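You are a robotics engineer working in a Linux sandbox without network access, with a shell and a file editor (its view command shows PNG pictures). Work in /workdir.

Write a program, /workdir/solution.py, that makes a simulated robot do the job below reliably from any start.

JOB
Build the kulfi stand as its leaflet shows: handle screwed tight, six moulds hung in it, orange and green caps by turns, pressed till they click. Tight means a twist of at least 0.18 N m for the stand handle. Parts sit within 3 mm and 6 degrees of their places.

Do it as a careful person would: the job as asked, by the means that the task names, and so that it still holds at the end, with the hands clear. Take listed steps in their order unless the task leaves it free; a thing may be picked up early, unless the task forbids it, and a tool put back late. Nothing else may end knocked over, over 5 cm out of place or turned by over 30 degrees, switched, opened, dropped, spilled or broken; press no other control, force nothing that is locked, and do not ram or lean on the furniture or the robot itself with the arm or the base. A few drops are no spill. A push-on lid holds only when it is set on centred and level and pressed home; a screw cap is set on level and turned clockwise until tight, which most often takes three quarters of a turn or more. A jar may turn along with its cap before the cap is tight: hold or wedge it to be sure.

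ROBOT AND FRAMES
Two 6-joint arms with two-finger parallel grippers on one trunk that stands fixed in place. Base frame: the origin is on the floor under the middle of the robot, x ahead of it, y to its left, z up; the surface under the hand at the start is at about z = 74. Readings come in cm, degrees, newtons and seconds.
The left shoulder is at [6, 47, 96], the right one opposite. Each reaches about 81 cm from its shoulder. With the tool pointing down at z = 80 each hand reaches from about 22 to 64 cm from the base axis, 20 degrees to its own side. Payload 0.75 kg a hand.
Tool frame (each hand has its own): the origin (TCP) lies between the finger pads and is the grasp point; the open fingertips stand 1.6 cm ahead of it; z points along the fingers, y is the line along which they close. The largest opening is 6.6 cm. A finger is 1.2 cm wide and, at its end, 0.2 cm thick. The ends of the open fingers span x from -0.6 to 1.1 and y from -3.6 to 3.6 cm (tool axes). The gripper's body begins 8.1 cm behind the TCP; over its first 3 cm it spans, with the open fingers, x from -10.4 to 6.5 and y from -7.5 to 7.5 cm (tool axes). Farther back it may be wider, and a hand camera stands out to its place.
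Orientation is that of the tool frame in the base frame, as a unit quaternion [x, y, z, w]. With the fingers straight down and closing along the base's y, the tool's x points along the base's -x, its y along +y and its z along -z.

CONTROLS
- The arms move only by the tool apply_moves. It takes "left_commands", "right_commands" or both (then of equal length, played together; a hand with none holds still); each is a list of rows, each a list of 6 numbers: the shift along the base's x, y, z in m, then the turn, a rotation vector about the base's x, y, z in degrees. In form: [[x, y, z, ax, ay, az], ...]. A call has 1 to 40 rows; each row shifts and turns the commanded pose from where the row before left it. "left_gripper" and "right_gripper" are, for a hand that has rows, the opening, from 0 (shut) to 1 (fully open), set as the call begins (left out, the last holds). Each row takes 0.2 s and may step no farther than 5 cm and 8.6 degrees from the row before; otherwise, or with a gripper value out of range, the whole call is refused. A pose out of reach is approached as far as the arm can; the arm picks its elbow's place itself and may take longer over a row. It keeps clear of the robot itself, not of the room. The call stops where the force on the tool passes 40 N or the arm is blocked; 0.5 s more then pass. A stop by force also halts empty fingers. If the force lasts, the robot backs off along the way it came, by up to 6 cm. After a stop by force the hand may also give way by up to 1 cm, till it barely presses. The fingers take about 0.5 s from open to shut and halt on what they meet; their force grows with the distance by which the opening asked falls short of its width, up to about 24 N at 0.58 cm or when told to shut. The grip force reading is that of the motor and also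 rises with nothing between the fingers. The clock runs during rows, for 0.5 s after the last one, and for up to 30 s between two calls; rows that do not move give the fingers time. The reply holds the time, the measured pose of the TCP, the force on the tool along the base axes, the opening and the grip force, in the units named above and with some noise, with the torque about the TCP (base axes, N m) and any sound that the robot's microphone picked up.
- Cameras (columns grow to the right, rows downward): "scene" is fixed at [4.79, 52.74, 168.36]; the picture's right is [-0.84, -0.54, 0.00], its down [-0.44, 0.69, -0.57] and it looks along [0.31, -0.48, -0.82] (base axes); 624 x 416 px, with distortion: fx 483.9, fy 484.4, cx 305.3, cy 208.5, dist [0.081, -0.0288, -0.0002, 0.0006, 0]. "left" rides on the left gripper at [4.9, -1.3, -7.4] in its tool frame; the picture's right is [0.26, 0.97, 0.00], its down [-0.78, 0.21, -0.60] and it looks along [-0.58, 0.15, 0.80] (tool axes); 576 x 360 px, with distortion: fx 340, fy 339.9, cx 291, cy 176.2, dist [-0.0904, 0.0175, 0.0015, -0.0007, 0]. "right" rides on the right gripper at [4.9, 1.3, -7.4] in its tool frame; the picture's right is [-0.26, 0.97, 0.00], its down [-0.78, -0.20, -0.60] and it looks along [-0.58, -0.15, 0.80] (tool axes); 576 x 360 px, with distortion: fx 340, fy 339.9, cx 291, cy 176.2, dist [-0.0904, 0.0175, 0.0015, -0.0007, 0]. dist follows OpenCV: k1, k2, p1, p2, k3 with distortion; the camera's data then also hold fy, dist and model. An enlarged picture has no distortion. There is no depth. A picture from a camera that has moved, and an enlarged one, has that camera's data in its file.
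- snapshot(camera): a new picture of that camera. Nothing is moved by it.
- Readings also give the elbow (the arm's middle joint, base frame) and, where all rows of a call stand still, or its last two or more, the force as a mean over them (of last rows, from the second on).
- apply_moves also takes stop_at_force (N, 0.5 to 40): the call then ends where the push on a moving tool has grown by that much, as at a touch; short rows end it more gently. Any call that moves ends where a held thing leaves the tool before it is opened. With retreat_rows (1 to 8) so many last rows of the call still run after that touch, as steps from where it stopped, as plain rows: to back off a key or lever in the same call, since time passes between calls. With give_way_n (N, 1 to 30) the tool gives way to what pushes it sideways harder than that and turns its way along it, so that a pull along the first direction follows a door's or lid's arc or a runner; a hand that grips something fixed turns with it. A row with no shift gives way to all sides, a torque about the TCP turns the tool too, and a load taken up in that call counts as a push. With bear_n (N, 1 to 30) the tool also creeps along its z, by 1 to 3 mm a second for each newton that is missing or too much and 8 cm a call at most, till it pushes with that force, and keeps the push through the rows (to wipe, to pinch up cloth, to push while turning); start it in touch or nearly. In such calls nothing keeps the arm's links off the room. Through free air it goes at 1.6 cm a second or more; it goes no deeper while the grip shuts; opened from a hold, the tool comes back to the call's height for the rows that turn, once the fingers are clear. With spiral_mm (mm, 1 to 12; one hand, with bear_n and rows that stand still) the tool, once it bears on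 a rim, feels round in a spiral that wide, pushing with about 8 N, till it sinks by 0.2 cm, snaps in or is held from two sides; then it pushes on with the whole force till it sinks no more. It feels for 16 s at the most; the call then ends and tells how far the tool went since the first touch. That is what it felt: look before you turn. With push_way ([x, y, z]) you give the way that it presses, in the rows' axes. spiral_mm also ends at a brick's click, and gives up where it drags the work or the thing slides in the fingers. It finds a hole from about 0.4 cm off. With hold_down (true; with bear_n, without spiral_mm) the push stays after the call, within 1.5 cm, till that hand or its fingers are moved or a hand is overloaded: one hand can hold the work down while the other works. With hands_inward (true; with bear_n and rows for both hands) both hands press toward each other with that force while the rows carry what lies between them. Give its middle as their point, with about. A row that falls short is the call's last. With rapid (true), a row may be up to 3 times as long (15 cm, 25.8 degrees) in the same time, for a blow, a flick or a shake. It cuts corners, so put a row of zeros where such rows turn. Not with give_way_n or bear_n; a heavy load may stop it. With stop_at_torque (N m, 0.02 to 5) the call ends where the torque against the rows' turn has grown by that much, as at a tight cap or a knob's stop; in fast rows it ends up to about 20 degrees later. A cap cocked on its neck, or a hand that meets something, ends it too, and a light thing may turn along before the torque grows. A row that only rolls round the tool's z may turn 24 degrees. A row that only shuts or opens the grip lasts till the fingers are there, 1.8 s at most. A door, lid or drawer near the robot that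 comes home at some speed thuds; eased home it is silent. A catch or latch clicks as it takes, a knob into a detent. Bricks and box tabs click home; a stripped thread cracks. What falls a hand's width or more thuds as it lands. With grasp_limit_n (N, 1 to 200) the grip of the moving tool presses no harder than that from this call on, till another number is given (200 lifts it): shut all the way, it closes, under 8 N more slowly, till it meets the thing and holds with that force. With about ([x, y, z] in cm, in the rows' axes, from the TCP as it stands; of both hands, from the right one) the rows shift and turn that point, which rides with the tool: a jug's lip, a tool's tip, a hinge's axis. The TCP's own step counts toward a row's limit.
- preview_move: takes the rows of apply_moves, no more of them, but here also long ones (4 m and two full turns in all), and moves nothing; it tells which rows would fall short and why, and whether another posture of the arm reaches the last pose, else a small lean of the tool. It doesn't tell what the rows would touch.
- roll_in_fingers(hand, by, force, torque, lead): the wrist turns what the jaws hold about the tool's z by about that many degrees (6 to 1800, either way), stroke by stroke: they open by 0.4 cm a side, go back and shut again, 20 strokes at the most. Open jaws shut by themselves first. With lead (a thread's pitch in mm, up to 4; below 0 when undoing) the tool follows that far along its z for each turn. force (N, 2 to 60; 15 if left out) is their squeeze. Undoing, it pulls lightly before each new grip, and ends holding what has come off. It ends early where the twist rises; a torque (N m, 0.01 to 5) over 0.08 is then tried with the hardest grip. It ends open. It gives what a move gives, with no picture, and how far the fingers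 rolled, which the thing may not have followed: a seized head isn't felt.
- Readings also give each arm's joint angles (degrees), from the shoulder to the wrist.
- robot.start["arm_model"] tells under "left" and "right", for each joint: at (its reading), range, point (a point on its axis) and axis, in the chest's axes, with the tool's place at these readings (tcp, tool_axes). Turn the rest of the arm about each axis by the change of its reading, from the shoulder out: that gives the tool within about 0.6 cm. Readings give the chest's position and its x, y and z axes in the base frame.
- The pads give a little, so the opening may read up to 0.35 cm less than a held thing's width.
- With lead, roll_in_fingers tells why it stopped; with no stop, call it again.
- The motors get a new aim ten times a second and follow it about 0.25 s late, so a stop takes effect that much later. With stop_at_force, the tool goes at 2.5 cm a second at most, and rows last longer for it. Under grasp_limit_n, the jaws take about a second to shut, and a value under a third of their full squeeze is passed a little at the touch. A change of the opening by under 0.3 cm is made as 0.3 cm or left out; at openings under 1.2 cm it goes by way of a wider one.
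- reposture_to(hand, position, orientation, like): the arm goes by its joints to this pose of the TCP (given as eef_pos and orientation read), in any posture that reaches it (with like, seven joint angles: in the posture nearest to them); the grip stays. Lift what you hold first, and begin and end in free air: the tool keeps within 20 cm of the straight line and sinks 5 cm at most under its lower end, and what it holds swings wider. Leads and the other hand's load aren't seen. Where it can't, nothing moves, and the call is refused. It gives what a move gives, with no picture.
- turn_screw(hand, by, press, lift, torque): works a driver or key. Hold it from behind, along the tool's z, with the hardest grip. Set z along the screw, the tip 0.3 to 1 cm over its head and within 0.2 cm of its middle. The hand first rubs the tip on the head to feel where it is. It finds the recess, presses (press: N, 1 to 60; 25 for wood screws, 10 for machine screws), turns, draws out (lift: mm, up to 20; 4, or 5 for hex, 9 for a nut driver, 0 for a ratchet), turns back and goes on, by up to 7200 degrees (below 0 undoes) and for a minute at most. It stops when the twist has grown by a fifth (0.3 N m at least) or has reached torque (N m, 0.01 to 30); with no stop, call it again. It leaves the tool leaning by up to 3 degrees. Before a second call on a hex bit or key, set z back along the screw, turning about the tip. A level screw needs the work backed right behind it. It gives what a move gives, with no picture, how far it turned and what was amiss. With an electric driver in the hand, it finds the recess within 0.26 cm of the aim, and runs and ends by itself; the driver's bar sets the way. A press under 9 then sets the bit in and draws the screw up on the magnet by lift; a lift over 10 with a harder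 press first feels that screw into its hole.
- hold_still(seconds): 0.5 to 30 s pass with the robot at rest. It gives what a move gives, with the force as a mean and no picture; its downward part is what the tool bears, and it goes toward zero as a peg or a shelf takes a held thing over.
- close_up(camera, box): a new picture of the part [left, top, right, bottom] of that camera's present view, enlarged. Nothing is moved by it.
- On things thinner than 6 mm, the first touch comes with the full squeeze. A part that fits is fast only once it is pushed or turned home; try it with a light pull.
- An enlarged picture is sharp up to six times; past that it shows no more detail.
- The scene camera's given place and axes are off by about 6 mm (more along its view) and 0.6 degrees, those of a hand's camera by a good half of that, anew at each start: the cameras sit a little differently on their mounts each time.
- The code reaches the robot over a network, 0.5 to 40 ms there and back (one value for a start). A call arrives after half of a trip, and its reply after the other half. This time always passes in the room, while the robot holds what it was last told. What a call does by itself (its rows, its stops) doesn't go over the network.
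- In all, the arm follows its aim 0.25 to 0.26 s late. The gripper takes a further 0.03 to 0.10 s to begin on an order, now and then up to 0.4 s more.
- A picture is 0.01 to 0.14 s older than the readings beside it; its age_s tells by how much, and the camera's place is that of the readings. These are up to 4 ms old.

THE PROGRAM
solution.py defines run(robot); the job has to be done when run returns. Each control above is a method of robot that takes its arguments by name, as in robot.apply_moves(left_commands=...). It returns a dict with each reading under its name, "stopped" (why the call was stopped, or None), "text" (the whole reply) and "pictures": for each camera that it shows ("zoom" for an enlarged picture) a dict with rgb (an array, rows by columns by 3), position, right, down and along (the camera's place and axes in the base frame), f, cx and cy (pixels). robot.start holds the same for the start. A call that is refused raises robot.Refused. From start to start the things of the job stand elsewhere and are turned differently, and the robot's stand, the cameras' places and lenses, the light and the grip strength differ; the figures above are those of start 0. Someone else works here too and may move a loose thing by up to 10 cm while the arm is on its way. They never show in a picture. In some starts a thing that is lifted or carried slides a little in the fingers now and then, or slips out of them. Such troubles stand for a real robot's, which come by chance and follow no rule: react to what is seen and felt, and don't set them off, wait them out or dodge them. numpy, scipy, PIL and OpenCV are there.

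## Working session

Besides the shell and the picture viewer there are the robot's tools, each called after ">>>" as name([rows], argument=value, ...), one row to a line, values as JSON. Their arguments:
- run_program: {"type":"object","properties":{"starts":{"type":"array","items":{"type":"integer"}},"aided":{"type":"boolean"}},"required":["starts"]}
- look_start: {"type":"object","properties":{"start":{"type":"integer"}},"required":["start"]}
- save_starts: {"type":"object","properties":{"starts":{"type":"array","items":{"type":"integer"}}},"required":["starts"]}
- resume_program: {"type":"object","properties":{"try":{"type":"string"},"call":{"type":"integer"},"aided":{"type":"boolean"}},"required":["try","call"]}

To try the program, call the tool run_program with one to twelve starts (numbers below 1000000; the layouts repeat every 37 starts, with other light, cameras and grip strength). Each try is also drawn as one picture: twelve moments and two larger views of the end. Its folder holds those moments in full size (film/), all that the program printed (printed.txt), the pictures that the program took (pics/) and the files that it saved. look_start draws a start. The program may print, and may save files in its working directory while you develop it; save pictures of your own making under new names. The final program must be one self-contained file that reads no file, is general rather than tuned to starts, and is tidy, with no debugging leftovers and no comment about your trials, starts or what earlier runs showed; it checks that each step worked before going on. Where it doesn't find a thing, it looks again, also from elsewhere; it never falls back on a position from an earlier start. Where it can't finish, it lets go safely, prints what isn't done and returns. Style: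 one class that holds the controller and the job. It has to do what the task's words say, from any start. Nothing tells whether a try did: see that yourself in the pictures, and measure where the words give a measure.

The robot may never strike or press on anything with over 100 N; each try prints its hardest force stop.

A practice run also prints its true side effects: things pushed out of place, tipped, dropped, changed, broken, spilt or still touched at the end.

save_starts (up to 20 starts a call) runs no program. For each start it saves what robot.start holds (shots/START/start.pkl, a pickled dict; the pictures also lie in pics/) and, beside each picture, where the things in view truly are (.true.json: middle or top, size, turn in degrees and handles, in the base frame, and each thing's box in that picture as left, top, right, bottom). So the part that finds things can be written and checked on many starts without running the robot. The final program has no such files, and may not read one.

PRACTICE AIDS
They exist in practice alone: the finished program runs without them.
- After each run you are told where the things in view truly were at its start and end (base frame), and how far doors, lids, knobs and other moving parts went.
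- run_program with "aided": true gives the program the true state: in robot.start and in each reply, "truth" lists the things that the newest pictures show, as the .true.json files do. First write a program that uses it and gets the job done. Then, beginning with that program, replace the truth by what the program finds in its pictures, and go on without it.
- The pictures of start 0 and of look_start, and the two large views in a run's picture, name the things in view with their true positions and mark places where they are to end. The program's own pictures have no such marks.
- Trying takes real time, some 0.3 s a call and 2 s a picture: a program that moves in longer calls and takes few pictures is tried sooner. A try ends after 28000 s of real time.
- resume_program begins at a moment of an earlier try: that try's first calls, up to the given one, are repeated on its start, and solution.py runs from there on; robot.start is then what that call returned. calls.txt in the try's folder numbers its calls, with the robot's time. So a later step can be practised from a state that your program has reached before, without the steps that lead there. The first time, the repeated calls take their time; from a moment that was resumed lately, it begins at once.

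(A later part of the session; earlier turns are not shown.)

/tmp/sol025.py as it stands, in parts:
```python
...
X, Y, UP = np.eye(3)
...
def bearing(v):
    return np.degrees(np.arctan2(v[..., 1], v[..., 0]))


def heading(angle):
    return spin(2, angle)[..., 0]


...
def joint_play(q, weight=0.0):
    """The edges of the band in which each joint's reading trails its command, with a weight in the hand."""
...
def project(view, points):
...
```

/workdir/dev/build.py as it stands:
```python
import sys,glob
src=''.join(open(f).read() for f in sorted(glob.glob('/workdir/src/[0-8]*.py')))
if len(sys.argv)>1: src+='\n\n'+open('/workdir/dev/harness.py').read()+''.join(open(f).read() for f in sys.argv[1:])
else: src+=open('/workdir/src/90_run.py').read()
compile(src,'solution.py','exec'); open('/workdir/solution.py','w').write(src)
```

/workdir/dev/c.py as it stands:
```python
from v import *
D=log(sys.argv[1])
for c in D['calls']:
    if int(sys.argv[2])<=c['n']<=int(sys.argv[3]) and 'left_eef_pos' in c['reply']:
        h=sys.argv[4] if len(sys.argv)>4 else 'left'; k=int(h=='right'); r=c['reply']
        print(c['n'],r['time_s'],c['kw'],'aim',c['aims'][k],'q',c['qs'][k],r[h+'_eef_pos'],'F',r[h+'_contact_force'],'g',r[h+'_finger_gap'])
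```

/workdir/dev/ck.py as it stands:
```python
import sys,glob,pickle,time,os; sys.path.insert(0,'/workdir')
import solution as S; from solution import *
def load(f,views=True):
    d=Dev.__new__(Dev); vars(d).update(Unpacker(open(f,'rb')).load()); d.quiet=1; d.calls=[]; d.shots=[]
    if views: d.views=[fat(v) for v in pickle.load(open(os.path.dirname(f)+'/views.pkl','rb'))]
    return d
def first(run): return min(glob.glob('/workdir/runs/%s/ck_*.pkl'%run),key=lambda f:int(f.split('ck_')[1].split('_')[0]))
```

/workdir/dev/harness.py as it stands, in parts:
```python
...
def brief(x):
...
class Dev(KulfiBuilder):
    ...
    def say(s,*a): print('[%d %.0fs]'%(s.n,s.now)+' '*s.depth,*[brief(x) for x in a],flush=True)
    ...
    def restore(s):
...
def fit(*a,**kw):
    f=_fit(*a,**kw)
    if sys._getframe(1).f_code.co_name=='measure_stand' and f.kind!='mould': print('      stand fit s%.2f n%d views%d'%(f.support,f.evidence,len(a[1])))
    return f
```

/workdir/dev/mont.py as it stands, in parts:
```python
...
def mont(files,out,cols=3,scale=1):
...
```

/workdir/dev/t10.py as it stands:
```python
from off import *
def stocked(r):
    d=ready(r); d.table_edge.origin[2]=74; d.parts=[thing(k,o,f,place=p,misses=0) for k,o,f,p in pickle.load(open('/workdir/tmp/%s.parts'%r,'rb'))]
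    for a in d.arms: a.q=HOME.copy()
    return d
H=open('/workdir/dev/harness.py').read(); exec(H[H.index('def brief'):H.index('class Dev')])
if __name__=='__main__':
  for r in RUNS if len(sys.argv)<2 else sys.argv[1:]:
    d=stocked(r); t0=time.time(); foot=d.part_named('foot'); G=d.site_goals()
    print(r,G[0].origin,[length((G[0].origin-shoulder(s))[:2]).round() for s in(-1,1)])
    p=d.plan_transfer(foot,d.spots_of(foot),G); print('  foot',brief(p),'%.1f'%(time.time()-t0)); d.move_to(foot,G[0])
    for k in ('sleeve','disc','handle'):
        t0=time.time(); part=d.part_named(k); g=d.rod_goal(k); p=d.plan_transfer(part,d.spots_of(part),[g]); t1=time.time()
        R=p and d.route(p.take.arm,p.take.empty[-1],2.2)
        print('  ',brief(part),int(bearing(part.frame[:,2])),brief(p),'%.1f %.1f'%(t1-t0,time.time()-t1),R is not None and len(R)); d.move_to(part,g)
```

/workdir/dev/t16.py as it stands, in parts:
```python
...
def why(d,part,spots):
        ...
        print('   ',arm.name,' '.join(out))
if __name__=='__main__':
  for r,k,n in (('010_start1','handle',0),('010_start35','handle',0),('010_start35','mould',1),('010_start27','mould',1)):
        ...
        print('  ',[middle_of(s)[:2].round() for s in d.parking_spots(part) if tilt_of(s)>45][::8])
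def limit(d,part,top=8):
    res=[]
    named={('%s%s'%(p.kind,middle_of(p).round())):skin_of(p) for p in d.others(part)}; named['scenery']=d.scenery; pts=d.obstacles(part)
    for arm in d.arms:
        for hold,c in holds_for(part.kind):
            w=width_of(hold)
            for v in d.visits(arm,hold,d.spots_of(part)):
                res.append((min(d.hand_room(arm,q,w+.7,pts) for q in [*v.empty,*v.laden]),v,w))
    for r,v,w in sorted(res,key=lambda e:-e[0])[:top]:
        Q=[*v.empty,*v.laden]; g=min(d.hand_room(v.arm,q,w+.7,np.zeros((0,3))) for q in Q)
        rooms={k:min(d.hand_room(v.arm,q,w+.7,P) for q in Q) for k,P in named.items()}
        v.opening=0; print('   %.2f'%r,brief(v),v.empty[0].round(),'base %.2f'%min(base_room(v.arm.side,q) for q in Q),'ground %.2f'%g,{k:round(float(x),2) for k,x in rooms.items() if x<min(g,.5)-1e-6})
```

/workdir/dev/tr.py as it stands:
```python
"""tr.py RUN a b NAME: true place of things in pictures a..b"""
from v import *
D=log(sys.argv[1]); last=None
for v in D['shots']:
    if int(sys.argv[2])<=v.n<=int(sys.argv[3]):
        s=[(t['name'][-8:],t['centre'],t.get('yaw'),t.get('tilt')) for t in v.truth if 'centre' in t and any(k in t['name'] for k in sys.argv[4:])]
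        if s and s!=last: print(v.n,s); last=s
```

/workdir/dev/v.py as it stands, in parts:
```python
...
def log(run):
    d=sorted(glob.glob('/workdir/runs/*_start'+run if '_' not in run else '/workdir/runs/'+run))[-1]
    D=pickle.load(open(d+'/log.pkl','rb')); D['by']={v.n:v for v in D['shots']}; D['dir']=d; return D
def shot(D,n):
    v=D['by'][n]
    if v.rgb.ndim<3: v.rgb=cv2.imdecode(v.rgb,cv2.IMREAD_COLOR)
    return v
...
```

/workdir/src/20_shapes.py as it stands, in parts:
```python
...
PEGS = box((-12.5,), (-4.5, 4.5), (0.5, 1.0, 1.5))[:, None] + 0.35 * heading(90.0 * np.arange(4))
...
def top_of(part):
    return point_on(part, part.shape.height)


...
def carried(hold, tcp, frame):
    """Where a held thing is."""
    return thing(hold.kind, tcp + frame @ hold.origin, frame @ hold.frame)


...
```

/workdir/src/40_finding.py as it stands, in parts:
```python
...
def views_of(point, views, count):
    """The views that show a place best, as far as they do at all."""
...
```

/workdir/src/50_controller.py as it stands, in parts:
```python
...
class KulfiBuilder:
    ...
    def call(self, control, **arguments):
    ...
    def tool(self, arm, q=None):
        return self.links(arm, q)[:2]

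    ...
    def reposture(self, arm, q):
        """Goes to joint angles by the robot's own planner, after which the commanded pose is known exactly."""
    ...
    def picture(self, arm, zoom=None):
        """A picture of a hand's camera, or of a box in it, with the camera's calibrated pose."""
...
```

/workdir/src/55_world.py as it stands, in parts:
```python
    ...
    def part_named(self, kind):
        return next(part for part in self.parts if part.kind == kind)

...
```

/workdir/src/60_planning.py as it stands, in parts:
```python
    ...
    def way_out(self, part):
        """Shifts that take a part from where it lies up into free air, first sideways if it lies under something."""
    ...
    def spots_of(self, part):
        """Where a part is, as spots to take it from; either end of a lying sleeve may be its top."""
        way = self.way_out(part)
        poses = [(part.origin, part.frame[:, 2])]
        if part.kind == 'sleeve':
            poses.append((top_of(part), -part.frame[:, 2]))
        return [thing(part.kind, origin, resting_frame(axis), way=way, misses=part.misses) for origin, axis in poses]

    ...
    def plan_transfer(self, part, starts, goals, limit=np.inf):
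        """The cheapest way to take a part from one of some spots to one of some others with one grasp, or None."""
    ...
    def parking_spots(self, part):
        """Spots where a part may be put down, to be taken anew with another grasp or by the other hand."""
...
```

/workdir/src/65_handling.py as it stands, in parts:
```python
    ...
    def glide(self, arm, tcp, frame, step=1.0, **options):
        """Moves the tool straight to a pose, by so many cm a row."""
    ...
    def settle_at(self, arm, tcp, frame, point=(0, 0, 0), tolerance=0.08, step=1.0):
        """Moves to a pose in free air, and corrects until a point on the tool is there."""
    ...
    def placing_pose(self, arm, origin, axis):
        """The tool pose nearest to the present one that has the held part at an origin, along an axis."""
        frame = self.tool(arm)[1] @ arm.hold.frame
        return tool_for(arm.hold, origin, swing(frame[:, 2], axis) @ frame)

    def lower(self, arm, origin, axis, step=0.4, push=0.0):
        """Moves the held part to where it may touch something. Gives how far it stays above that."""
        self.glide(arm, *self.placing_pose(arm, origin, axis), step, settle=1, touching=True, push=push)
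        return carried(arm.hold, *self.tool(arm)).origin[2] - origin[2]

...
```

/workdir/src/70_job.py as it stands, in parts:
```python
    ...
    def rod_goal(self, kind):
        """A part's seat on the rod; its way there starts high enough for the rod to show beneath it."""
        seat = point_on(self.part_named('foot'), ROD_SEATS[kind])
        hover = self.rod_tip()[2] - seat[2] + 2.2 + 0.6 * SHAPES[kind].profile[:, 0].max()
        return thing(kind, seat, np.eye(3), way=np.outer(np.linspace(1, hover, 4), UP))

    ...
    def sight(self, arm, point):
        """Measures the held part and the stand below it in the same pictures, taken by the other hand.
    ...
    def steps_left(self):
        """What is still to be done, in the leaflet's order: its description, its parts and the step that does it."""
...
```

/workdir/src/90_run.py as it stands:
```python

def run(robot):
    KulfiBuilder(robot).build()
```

View /workdir/start0/pics/000_scene.png

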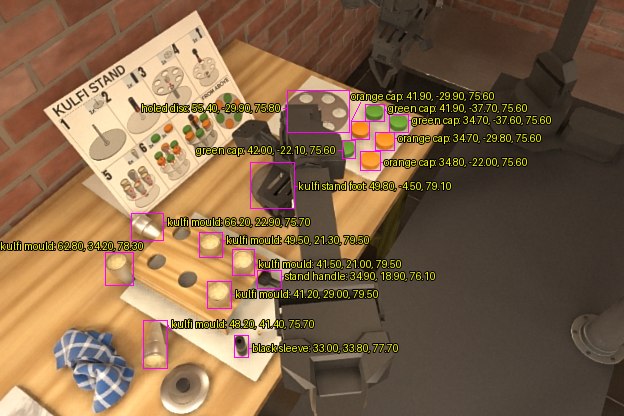

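```bash
cd /workdir && cat > dev/t21.py <<'EOF'
from ck import *
src=open('/workdir/dev/t16.py').read(); exec(src[src.index('def why'):src.index('if __name')]); exec(src[src.index('def limit'):])
d=load('/workdir/runs/025_start0/ck_492_handle.pkl')
h=d.part_named('handle'); print(brief(h),h.origin,top_of(h),bearing(h.frame[:,2]),d.way_out(h))
print('rack',d.rack.origin,bearing(d.rack.frame[:,0]),'pegs',PEGS[::3,0]@d.rack.frame.T+d.rack.origin)
why(d,h,d.spots_of(h)); print('goal'); why(d,h,[d.rod_goal('handle')]); limit(d,h,10)
st=d.parking_spots(h)
for s in st:
    p=d.plan_transfer(h,[s],[d.rod_goal('handle')],9); q=d.plan_transfer(h,d.spots_of(h),[s])
    if p or q: print(brief(s),int(bearing(s.frame[:,2])),p and round(p.cost,1),q and round(q.cost,1))
EOF
python3 dev/t21.py; python3 - <<'EOF'
import pickle,sys
sys.path.insert(0,'/workdir/dev')
EOF
cd dev && python3 -c "
from v import *
D=log('025_start0'); print([v.n for v in D['shots'] if v.n<260])"
```

```text
handle[35.46 19.11 76.26] t86.8 [31.31 18.52 76.03] [39.61 19.7  76.5 ] 8.043428896495872 [[-0.99  0.    0.5 ]
 [-2.01  0.    0.5 ]
 [-3.    0.    0.5 ]
 [-3.    0.    1.2 ]
 [-3.    0.    2.5 ]
 [-3.    0.    4.5 ]]
rack [45.41 25.38 74.8 ] 2.071989428952388 pegs [[33.43 20.44 75.33]
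 [33.11 29.43 75.33]]
    left 135:x7 130:x6 125:x6 120:x6 115:x6 110:x5 105:x4 100:x4 95:x6 90:x10 85:x9 80:x8 75:x8 70:x8 65:x8 60:x7 55:x7 50:x7 45:x6 40:x5 35:x4 -30:x2 -35:x4 -40:x6 -45:x7 -50:x8 -55:x8 -60:x8 -65:x9 -70:x9 -75:x9 -80:x9 -85:x10 -90:x10 -95:x6 -100:x4 -105:x4 -110:x4 -115:x6 -120:x6 -125:x5 -130:x5 -135:x5 135:x6 130:x6 125:x6 120:x6 115:x6 110:x4 105:x4 100:x4 95:x6 90:x9 85:x9 80:x8 75:x8 70:x8 65:x8 60:x7 55:x7 50:x7 45:x5 40:x5 35:x3 -30:x2 -35:x4 -40:x6 -45:x6 -50:x8 -55:x8 -60:x8 -65:x9 -70:x9 -75:x9 -80:x9 -85:x10 -90:x10 -95:x6 -100:x4 -105:x4 -110:x4 -115:x6 -120:x6 -125:x5 -130:x5 -135:x5 135:x7 130:x6 125:x6 120:x6 115:x6 110:x5 105:x4 100:x4 95:x5 90:x8 85:x9 80:x9 75:x8 70:x8 -70:x9 -75:x9 -80:x9 -85:x10 -90:x8 -95:x5 -100:x4 -105:x4 -110:x5 -115:x6 -120:x6 -125:x5 -130:x5 -135:x5 135:x7 130:x6 125:x6 120:x6 115:x6 110:x5 105:x5 100:x4 95:x4 90:x6 85:x9 80:x9 75:x8 70:x8 65:x8 60:x8 55:x8 50:x8 45:x7 -50:x8 -55:x9 -60:x9 -65:x9 -70:x9 -75:x9 -80:x10 -85:x10 -90:x6 -95:x4 -100:x4 -105:x4 -110:x5 -115:x6 -120:x6 -125:x5 -130:x5 -135:x5
    right 130:x1 125:x1 105:x1 100:x2 -100:x1 -105:x1 135:x1 130:x1 125:x1 120:x1 100:x2 95:x2 -95:x2 -100:x2 -120:x1
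goal
    left 115:x2 110:x2 105:x4 100:x6 95:x6 90:x6 85:x6 80:x6 75:x8 70:0.7 65:0.6 60:0.6 55:0.6 50:0.5 45:0.5 40:0.4 35:0.4 30:0.4 25:0.3 20:0.3 15:0.2 10:0.2 5:0.2 -0:0.1 -5:0.1 -10:0.2 -15:0.2 -20:0.3 -25:0.3 -30:0.3 -35:0.4 -40:0.4 -45:0.5 -50:0.5 -55:0.6 -60:0.6 -65:0.7 -70:0.7 -75:0.8 -80:0.8 -85:0.9 -90:1.8 -95:x6 -100:x6 -105:x4 -110:x2 -115:x2 -120:x1 115:x2 110:x2 105:x4 100:x6 95:x6 90:x6 85:x6 80:x6 75:x7 70:0.7 65:0.6 60:0.6 55:0.6 50:0.5 45:0.5 40:0.4 35:0.4 30:0.4 25:0.3 20:0.3 15:0.2 10:0.2 5:0.2 -0:0.1 -5:0.1 -10:0.2 -15:0.2 -20:0.3 -25:0.3 -30:0.3 -35:0.4 -40:0.4 -45:0.5 -50:0.5 -55:0.6 -60:0.6 -65:0.7 -70:0.7 -75:0.8 -80:0.8 -85:0.9 -90:2.3 -95:x6 -100:x6 -105:x4 -110:x2 -115:x2 -120:x1 110:x2 105:x3 100:x5 95:x6 90:x6 85:x6 80:x6 75:x6 70:3.9 -70:0.7 -75:0.8 -80:0.8 -85:3.9 -90:x6 -95:x6 -100:x5 -105:x3 -110:x2 110:x1 105:x3 100:x4 95:x5 90:x6 85:x6 80:x6 75:x6 70:x8 65:2.2 60:0.6 55:0.6 50:0.5 45:0.5 -50:0.6 -55:0.6 -60:0.6 -65:0.7 -70:0.7 -75:0.8 -80:0.9 -85:x6 -90:x6 -95:x6 -100:x4 -105:x3 -110:x1
    right 115:x2 110:x2 105:x3 100:x4 95:x6 90:x6 85:0.8 80:0.8 75:0.7 70:0.7 65:0.7 60:0.6 55:0.6 50:0.5 45:0.5 40:0.5 35:0.4 30:0.4 25:0.3 20:0.3 15:0.3 10:0.2 5:0.2 -0:0.3 -5:0.1 -10:0.2 -15:0.2 -20:0.3 -25:0.3 -30:0.3 -35:0.4 -40:0.4 -45:0.5 -50:0.5 -55:0.6 -60:0.6 -65:0.7 -70:0.7 -75:0.8 -80:0.8 -85:0.9 -90:0.9 -95:0.9 -100:1.0 -105:x3 -110:x2 -115:x2 115:x2 110:x2 105:x3 100:x4 95:x6 90:2.3 85:0.8 80:0.8 75:0.7 70:0.7 65:0.7 60:0.6 55:0.6 50:0.5 45:0.5 40:0.5 35:0.4 30:0.4 25:0.3 20:0.3 15:0.3 10:0.2 5:0.2 -0:0.6 -5:0.1 -10:0.2 -15:0.2 -20:0.3 -25:0.3 -30:0.3 -35:0.4 -40:0.4 -45:0.5 -50:0.5 -55:0.6 -60:0.6 -65:0.7 -70:0.7 -75:0.8 -80:0.8 -85:0.9 -90:0.9 -95:0.9 -100:1.0 -105:x3 -110:x2 -115:x2 110:x2 105:x3 100:x3 95:x4 90:x6 85:0.8 80:0.8 75:0.7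 70:0.7 -70:0.7 -75:0.8 -80:0.8 -85:1.5 -90:x6 -95:x5 -100:x3 -105:x3 -110:x2 105:x3 100:x3 95:x4 90:x5 85:2.7 80:0.8 75:0.7 70:0.7 65:0.7 60:0.6 55:0.6 50:0.5 45:0.5 -50:0.6 -55:0.6 -60:0.6 -65:0.7 -70:0.7 -75:0.8 -80:0.8 -85:4.5 -90:x6 -95:x4 -100:x3 -105:x3
   0.05 visit(left lean90 tilt15 az8 c0.54 o0.0) [  48.   35.   98.   -9.   59. -115.] base 2.42 ground 0.77 {'rack[45. 25. 75.]': 0.05, 'scenery': 0.06}
   0.04 visit(left lean-95 tilt17 az-173 c0.52 o0.0) [ 49.  35. 100. -15.  56.  70.] base 6.15 ground 0.72 {'rack[45. 25. 75.]': 0.18, 'scenery': 0.04}
   0.04 visit(left lean95 tilt17 az7 c0.55 o0.0) [  50.   34.  101.  -15.   56. -109.] base 1.39 ground 0.74 {'disc[34.  1. 82.]': 0.44, 'scenery': 0.04}
   0.01 visit(left lean100 tilt20 az5 c0.57 o0.0) [  52.   34.  103.  -20.   53. -103.] base 0.61 ground 0.61 {'disc[34.  1. 82.]': 0.18, 'scenery': 0.01}
   0.01 visit(left lean-100 tilt20 az-175 c0.55 o0.0) [ 51.  34. 103. -20.  53.  76.] base 5.19 ground 0.68 {'disc[34.  1. 82.]': 0.22, 'scenery': 0.01}
   -0.01 visit(left lean-85 tilt15 az-171 c0.50 o0.0) [47. 36. 97. -4. 61. 62.] base 6.08 ground 0.69 {'scenery': -0.01}
   -0.01 visit(left lean85 tilt15 az9 c0.54 o0.0) [  48.   35.   98.   -4.   61. -117.] base 2.45 ground 0.68 {'mould[42. 21. 80.]': 0.41, 'scenery': -0.01}
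   -0.01 visit(left lean-105 tilt23 az-176 c0.58 o0.0) [ 54.  33. 105. -27.  51.  82.] base 4.31 ground 0.65 {'disc[34.  1. 82.]': 0.07, 'scenery': -0.01}
   -0.03 visit(left lean-90 tilt15 az-172 c0.50 o0.0) [ 49.  35. 100.  -9.  58.  67.] base 5.28 ground 0.67 {'scenery': -0.03}
   -0.03 visit(left lean90 tilt15 az8 c0.53 o0.0) [  50.   34.  101.   -9.   58. -113.] base 1.58 ground 0.67 {'scenery': -0.03}
handle[50.95 -0.47 78.2 ] t0.0 0 0.9 None
handle[50.95 -0.47 75.33] t86.5 45 8.4 None
handle[50.95 -0.47 75.33] t86.5 90 1.8 None
handle[50.95 -0.47 75.33] t86.5 135 3.1 None
handle[50.95 -0.47 75.33] t86.5 180 3.5 None
handle[50.95 -0.47 75.33] t86.5 -135 2.9 None
handle[50.95 -0.47 75.33] t86.5 -90 1.6 None
handle[50.95 -0.47 75.33] t86.5 -45 6.2 None
handle[54.93  6.55 78.2 ] t0.0 0 0.8 None
handle[54.93  6.55 75.33] t86.5 45 4.5 None
handle[54.93  6.55 75.33] t86.5 90 3.1 None
handle[54.93  6.55 75.33] t86.5 135 1.7 None
handle[54.93  6.55 75.33] t86.5 180 2.2 None
handle[54.93  6.55 75.33] t86.5 -135 3.8 None
handle[54.93  6.55 75.33] t86.5 -90 6.5 None
handle[ 53.08 -36.46  79.  ] t0.0 0 0.3 None
handle[ 53.08 -36.46  76.13] t86.5 0 1.9 None
handle[ 53.08 -36.46  76.13] t86.5 45 1.9 None
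handle[ 53.08 -36.46  76.13] t86.5 90 1.5 None
handle[ 53.08 -36.46  76.13] t86.5 135 1.5 None
handle[ 53.08 -36.46  76.13] t86.5 180 1.8 None
handle[ 53.08 -36.46  76.13] t86.5 -135 1.5 None
handle[ 53.08 -36.46  76.13] t86.5 -90 1.4 None
handle[ 53.08 -36.46  76.13] t86.5 -45 1.8 None
handle[47.98 -8.48 78.2 ] t0.0 0 0.4 None
handle[47.98 -8.48 75.33] t86.5 0 2.5 None
handle[47.98 -8.48 75.33] t86.5 45 2.4 None
handle[47.98 -8.48 75.33] t86.5 90 2.5 None
handle[47.98 -8.48 75.33] t86.5 135 2.2 None
handle[47.98 -8.48 75.33] t86.5 180 2.2 None
handle[47.98 -8.48 75.33] t86.5 -135 1.8 None
handle[47.98 -8.48 75.33] t86.5 -90 1.6 None
handle[47.98 -8.48 75.33] t86.5 -45 2.5 None
handle[62.93  7.57 78.2 ] t0.0 0 1.4 None
handle[62.93  7.57 75.33] t86.5 135 3.0 None
handle[62.93  7.57 75.33] t86.5 180 2.4 None
handle[ 53.05 -27.46  79.  ] t0.0 0 0.4 None
handle[ 53.05 -27.46  76.13] t86.5 0 1.9 None
handle[ 53.05 -27.46  76.13] t86.5 45 1.9 None
handle[ 53.05 -27.46  76.13] t86.5 90 1.8 None
handle[ 53.05 -27.46  76.13] t86.5 135 1.5 None
handle[ 53.05 -27.46  76.13] t86.5 180 1.8 None
handle[ 53.05 -27.46  76.13] t86.5 -135 1.8 None
handle[ 53.05 -27.46  76.13] t86.5 -90 1.4 None
handle[ 53.05 -27.46  76.13] t86.5 -45 1.8 None
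[7, 10, 13, 16, 19, 22, 25, 28, 31, 34, 37, 40, 43, 46, 49, 54, 57, 60, 63, 66, 69, 72, 75, 78, 81, 84, 87, 90, 93, 96, 101, 104, 107, 110, 113, 116, 119, 122, 125, 128, 131, 134, 137, 140, 143, 146, 149, 152, 155, 158, 161, 164, 167, 170, 173, 176, 179, 182, 185, 188, 191, 194, 197, 200, 203, 206, 209, 212, 215, 218, 221, 224, 227, 230, 233, 237, 240, 255]
```

```bash
cd /workdir/dev && python3 - <<'EOF'
from v import *
D=log('025_start0'); p=np.array([35.4,19.1,76.2]); ims=[]
V=views_of(p,[shot(D,v.n) for v in D['shots'] if v.n<100],4)
for v in V:
    c=project(v,p); x,y=int(c[0]),int(c[1]); im=v.rgb[max(0,y-70):y+70,max(0,x-100):x+100,::-1]; ims.append(cv2.resize(im,(600,420),interpolation=cv2.INTER_CUBIC))
mont(ims,'/workdir/tmp/a.png',2)
EOF
```

```text
(no output)
```

View /workdir/tmp/a.png

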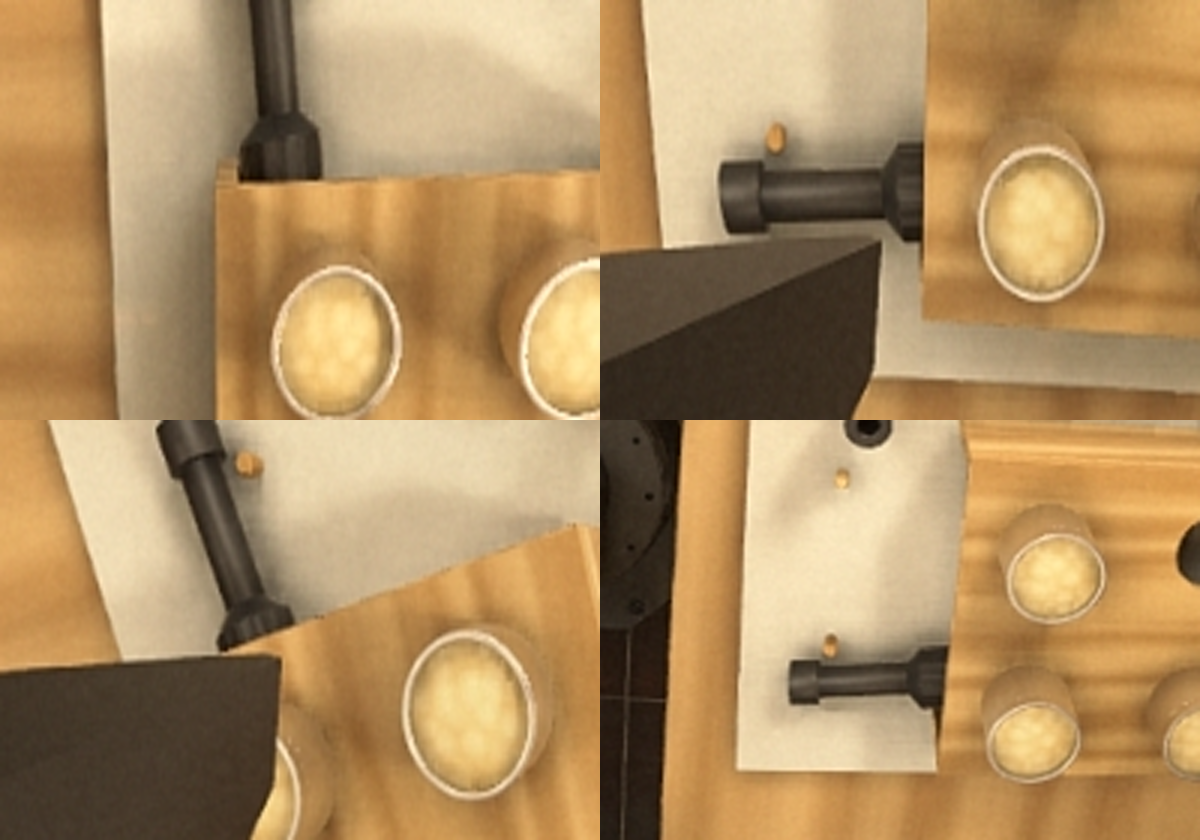

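```bash
cd /workdir && for s in 0 1 6 27; do grep -h 'real ' runs/025_start$s/printed.txt; done; grep -h -A1 'stand fit' runs/025_start*/printed.txt | grep -B1 'measure_stand = False' | grep 'stand fit' | tr '\n' ' ' | sed 's/  */ /g; s/stand fit//g'; echo; grep -h 'stand fit' runs/025_start*/printed.txt | awk '{print $3}' | sort | uniq -c | awk '{printf "%s:%s ",$2,$1}'; echo; ./q 025 1 250 300; ./q 025 1 415 470
```

```text
[628 886s] real 997 s, cpu 233 s
[1213 1393s] real 1669 s, cpu 167 s
[744 1087s] real 1384 s, cpu 409 s
[1261 1450s] real 1847 s, cpu 176 s
  s0.34 n101 views2  s0.79 n35 views1  s0.00 n0 views1  s0.84 n32 views1  s0.45 n65 views2  s0.46 n88 views2  s0.00 n0 views1  s0.78 n34 views1  s0.86 n31 views1 
s0.00:2 s0.34:1 s0.45:1 s0.46:1 s0.54:1 s0.59:1 s0.61:1 s0.63:1 s0.64:4 s0.66:1 s0.67:2 s0.70:1 s0.71:1 s0.73:4 s0.74:1 s0.75:4 s0.76:3 s0.77:5 s0.78:7 s0.79:4 s0.80:3 s0.81:3 s0.82:4 s0.83:10 s0.84:4 s0.85:2 s0.86:9 s0.87:5 s0.88:7 s0.89:3 s0.90:2 s0.91:2 s0.92:6 s0.94:2 s0.95:1 
[255 296s] lower [28.62 -0.42 83.08] = 0.37 F [0.5 0.7 0.3]
[255 296s] slip_over = True
[257 298s] lower [28.58 -0.38 82.26] = 0.44 F [-0.2 -2.2 2.3]
[259 299s] lower [28.58 -0.38 81.08] = 1.58 F [-4.6 -7.2 12.7]
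[274 316s] measure_stand = True
[274 316s] check_seat = False
[274 316s] thread = False
[280 322s] measure_stand = True
[280 322s] > thread disc
[286 328s] measure_stand = True
[286 328s] check_seat = False
[286 328s] > fetch [disc[28.62 -0.2 83.91] t0.7] [disc[28.51 -0.27 82.49] t0.0]
[286 328s] plan_move = plan(0.22 visit(right lean-0 tilt1 az-107 c0.11 o4.0) -> visit(right lean-0 tilt0 az-120 c0.11 o4.0))
[286 328s] > take disc[28.62 -0.2 83.91] t0.7 visit(right lean-0 tilt1 az-107 c0.11 o4.0)
[290 335s] rate disc[28.58 -0.23 83.94] t0.5 s0.92 r2.09 d0.03 n174 [0.18 0.37 0.34]
[293 337s] rate disc[28.59 -0.23 83.97] t0.5 s0.92 r2.15 d0.02 n332 [0.19 0.37 0.37]
[298 341s] grip = True
[423 482s] measure_stand = True
[423 482s] check_seat = True
[423 482s] thread = True
[423 482s] > thread handle
[423 482s] > fetch [handle[24.11 17.8 75.73] t93.1] [handle[28.49 -0.18 87.47] t0.0]
[423 482s] plan_move = plan(11.63 visit(left lean90 tilt3 az-145 c1.70 o3.2) -> visit(left lean90 tilt3 az-90 c7.36 o3.2))
[423 482s] > take handle[24.11 17.8 75.73] t93.1 visit(left lean90 tilt3 az-145 c1.70 o3.2)
[427 505s] rate handle[24.13 17.8 75.63] t93.9 s0.80 r1.67 d0.09 n118 [0.13 0.2 -0.07]
[430 506s] rate handle[24.12 17.8 75.69] t93.7 s0.77 r1.66 d0.06 n251 [0.12 0.2 -0.01]
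[435 510s] grip = True
[437 512s] > set_down left [handle[45.62 0.15 75.33] t86.5]
[438 512s] measure_hold = handle[24.19 17.78 80.44] t91.8 s0.81 d0.07 off[0.09 0.18 0.24] tilt94
[438 512s] bring = None
[438 512s] set_down = False
[438 512s] > set_down left [handle[45.62 0.15 78.2] t0.0, handle[45.62 0.15 75.33] t86.5 ..54]
[439 512s] measure_hold = handle[24.17 17.74 80.49] t90.6 s0.82 d0.06 off[0.07 0.14 0.19] tilt94
[439 512s] bring = None
[439 512s] set_down = False
[439 512s] > set_down left [handle[45.62 0.15 78.2] t0.0, handle[45.62 0.15 75.33] t86.5 ..54]
[440 512s] measure_hold = handle[24.17 17.73 80.52] t90.6 s0.82 d0.06 off[0.07 0.13 0.22] tilt94
[440 512s] bring = None
[440 512s] set_down = False
[442 517s] STOPPED apply_moves stopped in row 13 (left hand): the force on the tool changed by as much as was asked; the commanded pose now lies on th
[442 517s] glide left [25.6 18.85 76.2] * 0.40 = False
[451 524s] resync left
[456 529s] rate handle[24.24 17.91 75.75] t93.0 s0.65 r1.42 d0.03 n455 [0.14 0.21 0.05]
[456 529s] plan_move = plan(11.40 visit(left lean-90 tilt3 az35 c0.85 o3.2) -> visit(left lean-90 tilt15 az45 c7.97 o2.7))
[456 529s] > take handle[24.24 17.91 75.75] t93.0 visit(left lean-90 tilt3 az35 c0.85 o3.2)
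[462 557s] rate handle[24.13 17.85 75.6] t92.6 s0.65 r1.36 d0.09 n119 [0.03 0.15 -0.1]
[465 559s] rate handle[24.14 17.87 75.66] t92.8 s0.58 r1.25 d0.06 n267 [0.04 0.17 -0.04]
[470 563s] grip = True
```

```bash
cd /workdir && ./q 025 27 555 590 | head -20; echo ...; ./q 025 27 712 740 | head -20; echo ...;  ./q 025 27 880 950 | head -50
```

```text
[559 681s] measure_hold = mould[32.41 7.6 87.84] t0.8 s0.70 d0.03 off[0.01 -0.1 0.44] tilt1
[559 681s] bring = visit(left lean3 tilt3 az-150 c0.59 o5.3)
[560 681s] measure_stand = True
[560 681s] > put left mould[32.31 7.61 80.33] t0.0 5.30
[564 685s] lower [32.31 7.61 75.88] = 0.32 F [-2.2 1.9 6.9]
[570 690s] rate mould[32.56 7.67 79.77] t0.8 s0.68 r1.43 d0.06 n139 [0.16 -0.03 -0.33]
[570 690s] put = True
[570 690s] hang_mould = False
[577 696s] measure_stand = True
[577 696s] > hang_mould
[577 696s] > fetch [mould[32.56 7.67 79.77] t0.8, mould[50.12 24.59 79.58] t0.4 ..3] [mould[44.68 7.37 80.32] t0.0]
[577 696s] plan_move = plan(0.21 visit(left lean-0 tilt0 az149 c0.09 o5.8) -> visit(left lean-0 tilt0 az-150 c0.13 o5.8))
[577 696s] > take mould[50.12 24.59 79.58] t0.4 visit(left lean-0 tilt0 az149 c0.09 o5.8)
[581 705s] rate mould[50.13 24.59 79.48] t1.1 s0.69 r1.47 d0.04 n154 [0.03 -0.21 0.38]
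[584 706s] rate mould[50.11 24.6 79.57] t1.1 s0.67 r1.46 d0.02 n391 [0.01 -0.2 0.47]
[589 710s] grip = True
...
[712 852s] measure_hold = orange cap[37.1 -7.18 80.46] t16.6 s0.98 d0.03 off[-0.1 -0.18 0.36] tilt16
[717 866s] measure_hold = orange cap[41.67 12.77 88.05] t0.7 s0.98 d0.03 off[-0.03 -0.23 0.35] tilt1
[717 866s] bring = visit(left lean21 tilt21 az-120 c0.55 o5.9)
[724 876s] measure_hold = orange cap[41.67 12.89 87.65] t0.8 s0.89 d0.04 off[-0.03 -0.11 -0.05] tilt1
[724 876s] measure_stand = False
[724 876s] slip_over = False
[724 876s] cap_mould = False
[730 883s] measure_stand = True
[730 883s] > cap_mould
[730 883s] > fetch [orange cap[44.47 -20.16 75.52] t1.9, orange cap[37.01 -7. 75.82] t16.0 ..3] [orange cap[41.76 12.87 83.82] t0.0]
[731 883s] measure_hold = orange cap[41.64 12.79 88.05] t1.0 s0.97 d0.03 off[-0.06 -0.21 0.35] tilt1
[734 885s] measure_hold = orange cap[41.74 12.85 87.76] t0.4 s0.97 d0.03 off[-0.06 -0.25 0.36] tilt0
[734 885s] bring = visit(left lean22 tilt22 az-120 c0.72 o6.4)
[740 893s] measure_hold = orange cap[41.77 12.97 87.39] t0.1 s0.90 d0.03 off[-0.03 -0.13 -0.01] tilt0
[740 893s] measure_stand = True
...
[883 1071s] measure_hold = green cap[44.55 7.19 88.24] t0.9 s0.90 d0.03 off[-0.05 -0.31 0.34] tilt1
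[883 1071s] measure_stand = True
[891 1077s] lower [44.59 7.49 83.62] = 0.94 F [-2.6 -3.6 6.7]
[899 1086s] measure_hold = green cap[44.6 7.25 88.43] t5.3 s0.91 d0.03 off[-0. -0.25 0.33] tilt5
[899 1086s] measure_stand = True
[911 1093s] lower [44.59 7.11 83.65] = 0.99 F [-3.3 -4.3 7.4]
[913 1095s] slip_over = False
[913 1095s] cap_mould = False
[919 1102s] measure_stand = True
[919 1102s] > cap_mould
[919 1102s] > fetch [green cap[44.46 -27.94 75.49] t2.1, green cap[34.56 -30.46 75.46] t0.2] [green cap[44.72 7.26 84.31] t0.0]
[919 1102s] > set_down right [green cap[49.88 -0.74 74.8] t0.0, green cap[44.91 19.26 74.8] t0.0 ..15]
[920 1102s] measure_hold = green cap[44.61 7.39 88.02] t0.6 s0.92 d0.03 off[0.01 -0.11 0.02] tilt0
[920 1102s] bring = None
[920 1102s] set_down = False
[920 1102s] > set_down right [green cap[49.88 -0.74 74.8] t0.0, green cap[44.91 19.26 74.8] t0.0 ..15]
[921 1102s] measure_hold = green cap[44.61 7.39 88.01] t0.8 s0.93 d0.03 off[0.01 -0.11 0.01] tilt0
[921 1102s] bring = None
[921 1102s] set_down = False
[923 1106s] STOPPED apply_moves stopped in row 13 (right hand): the force on the tool changed by as much as was asked; the commanded pose now lies on 
[923 1106s] glide right [44.57 6.39 75.41] * 0.40 = False
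[932 1112s] resync left
[936 1118s] resync right
[939 1123s] rate green cap[44.74 7.34 84.44] t0.1 s0.92 r1.62 d0.03 n252 [-0.06 -0.26 0.34]
[939 1123s] plan_move = plan(2.00 visit(left lean-0 tilt0 az147 c1.42 o6.4) -> visit(left lean-0 tilt0 az150 c0.58 o5.9))
[939 1123s] > take green cap[44.74 7.34 84.44] t0.1 visit(left lean-0 tilt0 az147 c1.42 o6.4)
[943 1133s] rate green cap[44.68 7.42 84.49] t1.0 s0.90 r1.53 d0.04 n106 [-0.12 -0.18 0.39]
[946 1135s] rate green cap[44.7 7.41 84.47] t0.5 s0.89 r1.56 d0.02 n227 [-0.1 -0.19 0.37]
```

```bash
cd /workdir && ./q 025 27 858 883 "xxx" | head -30; ./q 025 27 946 1010 | head -40; cd dev; python3 tr.py 025_start27 870 1000 'green cap' | cut -c1-230 | head -20
```

```text
[859 1044s] look_at = [pic856, pic859]
[859 1044s] measure_hold = green cap[44.58 7.17 88.29] t7.3 s0.89 d0.04 off[-0.02 -0.23 0.29] tilt7
[859 1044s] measure_stand = True
[859 1044s] sight = True
[863 1047s] lower [44.69 7.31 83.59] = 0.80 F [1.1 -0.2 5.7]
[871 1058s] look_at = [pic868, pic871]
[871 1058s] measure_hold = green cap[44.67 7.33 88.65] t5.0 s0.89 d0.04 off[-0.03 -0.27 0.25] tilt5
[871 1058s] measure_stand = True
[871 1058s] sight = True
[875 1062s] lower [44.9 7.31 83.6] = 1.07 F [0.3 -0.8 6.4]
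[883 1071s] look_at = [pic880, pic883]
[883 1071s] measure_hold = green cap[44.55 7.19 88.24] t0.9 s0.90 d0.03 off[-0.05 -0.31 0.34] tilt1
[883 1071s] measure_stand = True
[883 1071s] sight = True
[946 1135s] rate green cap[44.7 7.41 84.47] t0.5 s0.89 r1.56 d0.02 n227 [-0.1 -0.19 0.37]
[953 1140s] grip = True
[956 1142s] measure_hold = green cap[44.71 7.4 88.32] t0.6 s0.90 d0.03 off[0.01 -0.2 0.32] tilt0
[959 1144s] measure_hold = green cap[44.78 7.41 88.5] t0.1 s0.89 d0.03 off[-0.02 -0.19 0.3] tilt1
[959 1144s] bring = visit(left lean0 tilt0 az150 c0.66 o5.9)
[966 1156s] measure_hold = green cap[44.75 7.44 88.14] t0.7 s0.77 d0.04 off[-0.05 -0.16 -0.06] tilt0
[966 1156s] measure_stand = False
[966 1156s] slip_over = False
[966 1156s] cap_mould = False
[972 1166s] measure_stand = True
[972 1166s] > set_down left [green cap[49.88 -0.74 74.8] t0.0, green cap[45.91 19.26 74.8] t0.0 ..15]
[973 1166s] measure_hold = green cap[44.77 7.41 88.49] t0.2 s0.89 d0.03 off[-0.03 -0.19 0.29] tilt0
[980 1183s] measure_hold = green cap[38.07 45.33 79.5] t0.2 s0.89 d0.03 off[0.07 -0.17 0.4] tilt0
[980 1183s] bring = visit(left lean0 tilt0 az180 c0.09 o6.4)
[980 1183s] > put left green cap[37.94 45.27 75.6] t0.0 6.40
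[984 1187s] lower [37.94 45.27 74.65] = 0.45 F [-3.9 0.9 18.5]
[990 1192s] rate green cap[38.07 45.34 76.01] t2.3 s0.91 r1.51 d0.04 n88 [-0.03 -0.16 0.41]
[990 1192s] put = True
[990 1192s] set_down = True
[990 1192s] > make_room [orange cap[44.47 -20.16 75.52] t1.9, green cap[44.46 -27.94 75.49] t2.1 ..3]
[990 1192s] > put_aside green cap[44.46 -27.94 75.49] t2.1 *
[990 1192s] > fetch [green cap[44.46 -27.94 75.49] t2.1] [green cap[49.88 -0.74 74.8] t0.0, green cap[45.91 19.26 74.8] t0.0 ..15]
[990 1192s] plan_move = plan(1.69 visit(right lean-0 tilt2 az-154 c1.59 o6.4) -> visit(right lean-0 tilt0 az-165 c0.10 o6.4))
[990 1192s] > take green cap[44.46 -27.94 75.49] t2.1 visit(right lean-0 tilt2 az-154 c1.59 o6.4)
[994 1197s] rate green cap[44.41 -27.93 75.55] t2.1 s0.87 r1.47 d0.04 n98 [-0.09 -0.13 -0.05]
[997 1198s] rate green cap[44.42 -27.94 75.53] t1.6 s0.87 r1.53 d0.02 n217 [-0.08 -0.14 -0.07]
[1008 1206s] grip = True
871 [('reen cap', [44.7, 7.6, 88.4], 135.0, 5), ('reen cap', [35.6, 13.0, 84.0], 22.0, 0), ('reen cap', [44.5, -27.8, 75.6], 90.0, 0)]
880 [('reen cap', [44.6, 7.5, 87.9], 134.0, 1), ('reen cap', [35.6, 13.0, 84.0], 22.0, 0), ('reen cap', [44.5, -27.8, 75.6], 90.0, 0)]
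896 [('reen cap', [44.6, 7.5, 88.1], 134.0, 5), ('reen cap', [35.6, 13.0, 84.0], 22.0, 0), ('reen cap', [44.5, -27.8, 75.6], 90.0, 0)]
916 [('reen cap', [44.6, 7.5, 88.0], 134.0, 0), ('reen cap', [35.6, 13.0, 84.0], 22.0, 0), ('reen cap', [44.5, -27.8, 75.6], 90.0, 0)]
929 [('reen cap', [44.8, 7.6, 84.1], 133.0, 0), ('reen cap', [35.6, 13.0, 84.0], 22.0, 0), ('reen cap', [44.5, -27.8, 75.6], 90.0, 0)]
956 [('reen cap', [44.7, 7.6, 88.0], 133.0, 0), ('reen cap', [35.6, 13.0, 84.0], 22.0, 0), ('reen cap', [44.5, -27.8, 75.6], 90.0, 0)]
959 [('reen cap', [44.8, 7.6, 88.2], 136.0, 1), ('reen cap', [35.6, 13.0, 84.0], 22.0, 0), ('reen cap', [44.5, -27.8, 75.6], 90.0, 0)]
966 [('reen cap', [44.8, 7.6, 88.2], 137.0, 0), ('reen cap', [35.6, 13.0, 84.0], 22.0, 0), ('reen cap', [44.5, -27.8, 75.6], 90.0, 0)]
980 [('reen cap', [38.0, 45.5, 79.1], 166.0, 0), ('reen cap', [35.6, 13.0, 84.0], 22.0, 0), ('reen cap', [44.5, -27.8, 75.6], 90.0, 0)]
990 [('reen cap', [38.1, 45.5, 75.6], 167.0, 0), ('reen cap', [35.6, 13.0, 84.0], 22.0, 0), ('reen cap', [44.5, -27.8, 75.6], 90.0, 0)]
```

```bash
cd /workdir && python3 dev/c.py 025_start27 883 913 right | cut -c1-200 | head -40; ./q 025 1 298 423 | head -60
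```

```text
885 1072.9 {} aim [44.24 43.7  68.95 67.67 39.21 86.13] q [44.1  49.26 69.29 73.24 38.28 79.29] [44.48, 6.81, 86.05] F [-1.7, -1.0, 1.4] g 4.75
887 1073.8 {} aim [44.34 48.69 69.18 73.7  37.7  79.04] q [44.04 49.23 69.39 73.37 38.1  79.19] [44.58, 6.75, 86.04] F [0.1, 0.2, -0.7] g 4.75
889 1074.9 {} aim [44.06 47.87 69.33 73.72 37.6  79.32] q [43.98 49.18 69.38 72.94 38.06 79.67] [44.65, 6.67, 86.03] F [3.2, 3.8, -0.4] g 4.75
891 1076.9 {} aim [43.92 47.4  69.37 73.22 37.87 79.92] q [43.88 50.18 69.52 76.17 37.55 76.42] [44.84, 6.78, 85.36] F [-2.6, -3.6, 6.7] g 4.75
893 1078.4 {} aim [43.97 50.31 69.39 75.91 37.05 76.35] q [43.93 46.29 70.05 70.81 38.46 82.79] [44.62, 6.51, 88.47] F [4.5, 5.1, -2.7] g 4.75
895 1079.6 {} aim [43.93 43.62 69.52 69.99 38.72 83.78] q [43.94 46.25 70.16 70.89 38.35 82.84] [44.62, 6.5, 88.46] F [3.7, 4.0, -2.4] g 4.75
898 1085.7 {} aim [43.93 43.62 69.52 69.99 38.72 83.78] q [43.94 46.24 70.15 70.88 38.35 82.85] [44.62, 6.5, 88.47] F [4.6, 4.5, -2.3] g 4.75
901 1087.5 {} aim [43.93 43.62 69.52 69.99 38.72 83.78] q [43.04 49.05 73.05 85.62 39.26 67.17] [44.61, 6.32, 86.14] F [0.4, 0.8, 1.2] g 4.75
903 1088.5 {} aim [43.06 48.57 73.19 86.52 39.17 66.77] q [43.05 49.13 73.74 86.96 39.03 66.36] [44.54, 6.22, 85.82] F [-0.4, -0.3, 0.5] g 4.75
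905 1089.4 {} aim [43.22 48.6  73.51 86.97 38.45 66.64] q [43.02 49.15 73.41 85.84 38.96 67.15] [44.61, 6.19, 85.8] F [-3.0, -4.2, 0.9] g 4.75
907 1090.3 {} aim [43.34 48.13 72.31 85.49 38.39 67.68] q [43.09 49.17 73.03 85.94 38.92 67.07] [44.69, 6.35, 86.04] F [-2.5, -1.9, -0.8] g 4.75
909 1091.2 {} aim [43.44 47.46 72.27 86.21 38.45 67.2 ] q [43.17 49.07 73.42 86.06 38.78 67.12] [44.56, 6.3, 85.9] F [5.4, 4.4, -2.0] g 4.75
911 1093.1 {} aim [43.46 46.55 73.35 86.33 38.62 67.12] q [43.17 49.92 73.49 88.35 38.73 63.84] [44.62, 6.38, 85.32] F [-3.3, -4.3, 7.4] g 4.75
913 1094.7 {} aim [43.39 50.36 72.95 88.4  38.52 63.98] q [43.18 46.89 72.6  82.22 39.36 71.8 ] [44.6, 6.46, 88.25] F [0.1, 0.0, -2.6] g 4.75
[298 341s] grip = True
[301 344s] measure_hold = disc[28.54 -0.13 89.7] t0.8 s0.91 d0.03 off[0.24 0.37 0.3] tilt1
[304 345s] measure_hold = disc[28.57 -0.37 93.46] t0.4 s0.91 d0.03 off[0.27 0.33 0.36] tilt1
[304 345s] bring = visit(right lean0 tilt0 az-111 c0.11 o4.0)
[312 361s] measure_hold = disc[28.58 -0.49 93.16] t0.5 s0.82 d0.02 off[0.28 0.21 0.06] tilt1
[312 361s] measure_stand = True
[322 369s] lower [28.59 -0.41 83.03] = 0.77 F [-1.8 -2.7 6.]
[330 383s] measure_hold = disc[28.65 -0.55 93.79] t1.0 s0.82 d0.02 off[0.25 0.25 0.09] tilt1
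[330 383s] measure_stand = True
[344 393s] lower [28.62 -0.44 83.05] = 0.79 F [-0.4 -1.5 11.4]
[352 407s] measure_hold = disc[28.56 -0.46 93.7] t0.7 s0.83 d0.02 off[0.26 0.24 0.1] tilt1
[352 407s] measure_stand = True
[366 416s] lower [28.86 -0.42 83.03] = 1.22 F [-1.7 -4.1 16.1]
[374 429s] measure_hold = disc[28.5 -0.43 93.8] t0.6 s0.87 d0.02 off[0.3 0.17 0.1] tilt1
[374 429s] measure_stand = True
[382 436s] lower [28.53 -0.22 83.06] = 1.17 F [-1.8 -6. 17.1]
[390 449s] measure_hold = disc[28.5 -0.37 93.67] t1.0 s0.88 d0.02 off[0.3 0.23 0.07] tilt1
[390 449s] measure_stand = True
[404 459s] lower [28.53 -0.57 83.05] = 0.50 F [0.3 0.9 0.2]
[404 459s] slip_over = True
[406 460s] lower [28.57 -0.47 82.72] = 0.28 F [-3.1 -5.7 -1.6]
[408 462s] lower [28.57 -0.47 81.89] = 0.80 F [-0.5 0.1 11.8]
[423 482s] measure_stand = True
[423 482s] check_seat = True
[423 482s] thread = True
[423 482s] > thread handle
[423 482s] > fetch [handle[24.11 17.8 75.73] t93.1] [handle[28.49 -0.18 87.47] t0.0]
[423 482s] plan_move = plan(11.63 visit(left lean90 tilt3 az-145 c1.70 o3.2) -> visit(left lean90 tilt3 az-90 c7.36 o3.2))
[423 482s] > take handle[24.11 17.8 75.73] t93.1 visit(left lean90 tilt3 az-145 c1.70 o3.2)
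```

```bash
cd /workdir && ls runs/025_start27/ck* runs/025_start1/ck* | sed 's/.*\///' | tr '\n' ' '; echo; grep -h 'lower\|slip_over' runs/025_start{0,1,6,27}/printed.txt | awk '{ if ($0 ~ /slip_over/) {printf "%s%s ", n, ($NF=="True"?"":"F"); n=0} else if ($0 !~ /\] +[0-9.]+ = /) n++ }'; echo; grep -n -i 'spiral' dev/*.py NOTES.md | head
```

```text
ck_1027_press.pkl ck_104_stand.pkl ck_1089_press.pkl ck_1149_press.pkl ck_1195_end.pkl ck_1209_end.pkl ck_133_sleeve.pkl ck_198_disc.pkl ck_280_disc.pkl ck_423_handle.pkl ck_553_screw.pkl ck_642_hang.pkl ck_675_hang.pkl ck_707_hang.pkl ck_738_hang.pkl ck_768_hang.pkl ck_798_hang.pkl ck_867_press.pkl ck_916_press.pkl ck_971_press.pkl ck_1024_press.pkl ck_1128_press.pkl ck_1183_press.pkl ck_1245_end.pkl ck_1257_end.pkl ck_129_sleeve.pkl ck_210_disc.pkl ck_291_handle.pkl ck_345_screw.pkl ck_418_hang.pkl ck_483_hang.pkl ck_511_hang.pkl ck_539_hang.pkl ck_577_hang.pkl ck_606_hang.pkl ck_642_press.pkl ck_691_press.pkl ck_760_press.pkl ck_817_press.pkl ck_98_stand.pkl 
1 12 6 9 7 4 7 2 2 2 2 2 2 9 2 10 10 2 8 1F 1 2 6F 0F 6 2 2 
```

```bash
cd /workdir && cat > dev/x9.py <<'EOF'
class X(Dev):
    def slip_over(s,arm,base,depth):
        hover=carried(arm.hold,*s.tool(arm)).origin
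        for k,(off,bear) in enumerate(((0.3,3),(0.3,3),(0.35,6),(0.25,1))):
            s.sight(arm,top_of(base)); tip=top_of(base)+off*heading(100.*k)
            s.settle_at(arm,*s.placing_pose(arm,tip+.5*UP,UP),arm.hold.origin,.06,.7)
            above=s.lower(arm,tip-(depth+.2)*UP,UP,.3); s.say('lower',above,arm.force,carried(arm.hold,*s.tool(arm)).origin-top_of(base))
            t=s.now
            r=s.call('apply_moves',**{arm.name+'_commands':[[0]*6]*2},bear_n=bear,spiral_mm=4,push_way=[0,0,-1])
            s.say('spiral %.1fs'%(s.now-t),carried(arm.hold,*s.tool(arm)).origin-top_of(base),arm.force,arm.q-arm.aim)
            arm.aim,arm.astray=arm.q-joint_play(arm.q).mean(0),True
            now=carried(arm.hold,*s.tool(arm)).origin
            s.glide(arm,*s.placing_pose(arm,np.r_[now[:2],hover[2]],UP),settle=1)
            s.reposture(arm,arm.aim)
            v=s.picture(arm); s.say([(t['name'][-6:],t['centre'],t['tilt']) for t in v.truth if 'foot' in t['name']])
        raise RuntimeError('end')
def experiment(d):
    d.__class__=X; d.restore(); d.steps_left()[0].do()
EOF
python3 dev/build.py dev/x9.py
```

```text
(no output)
```

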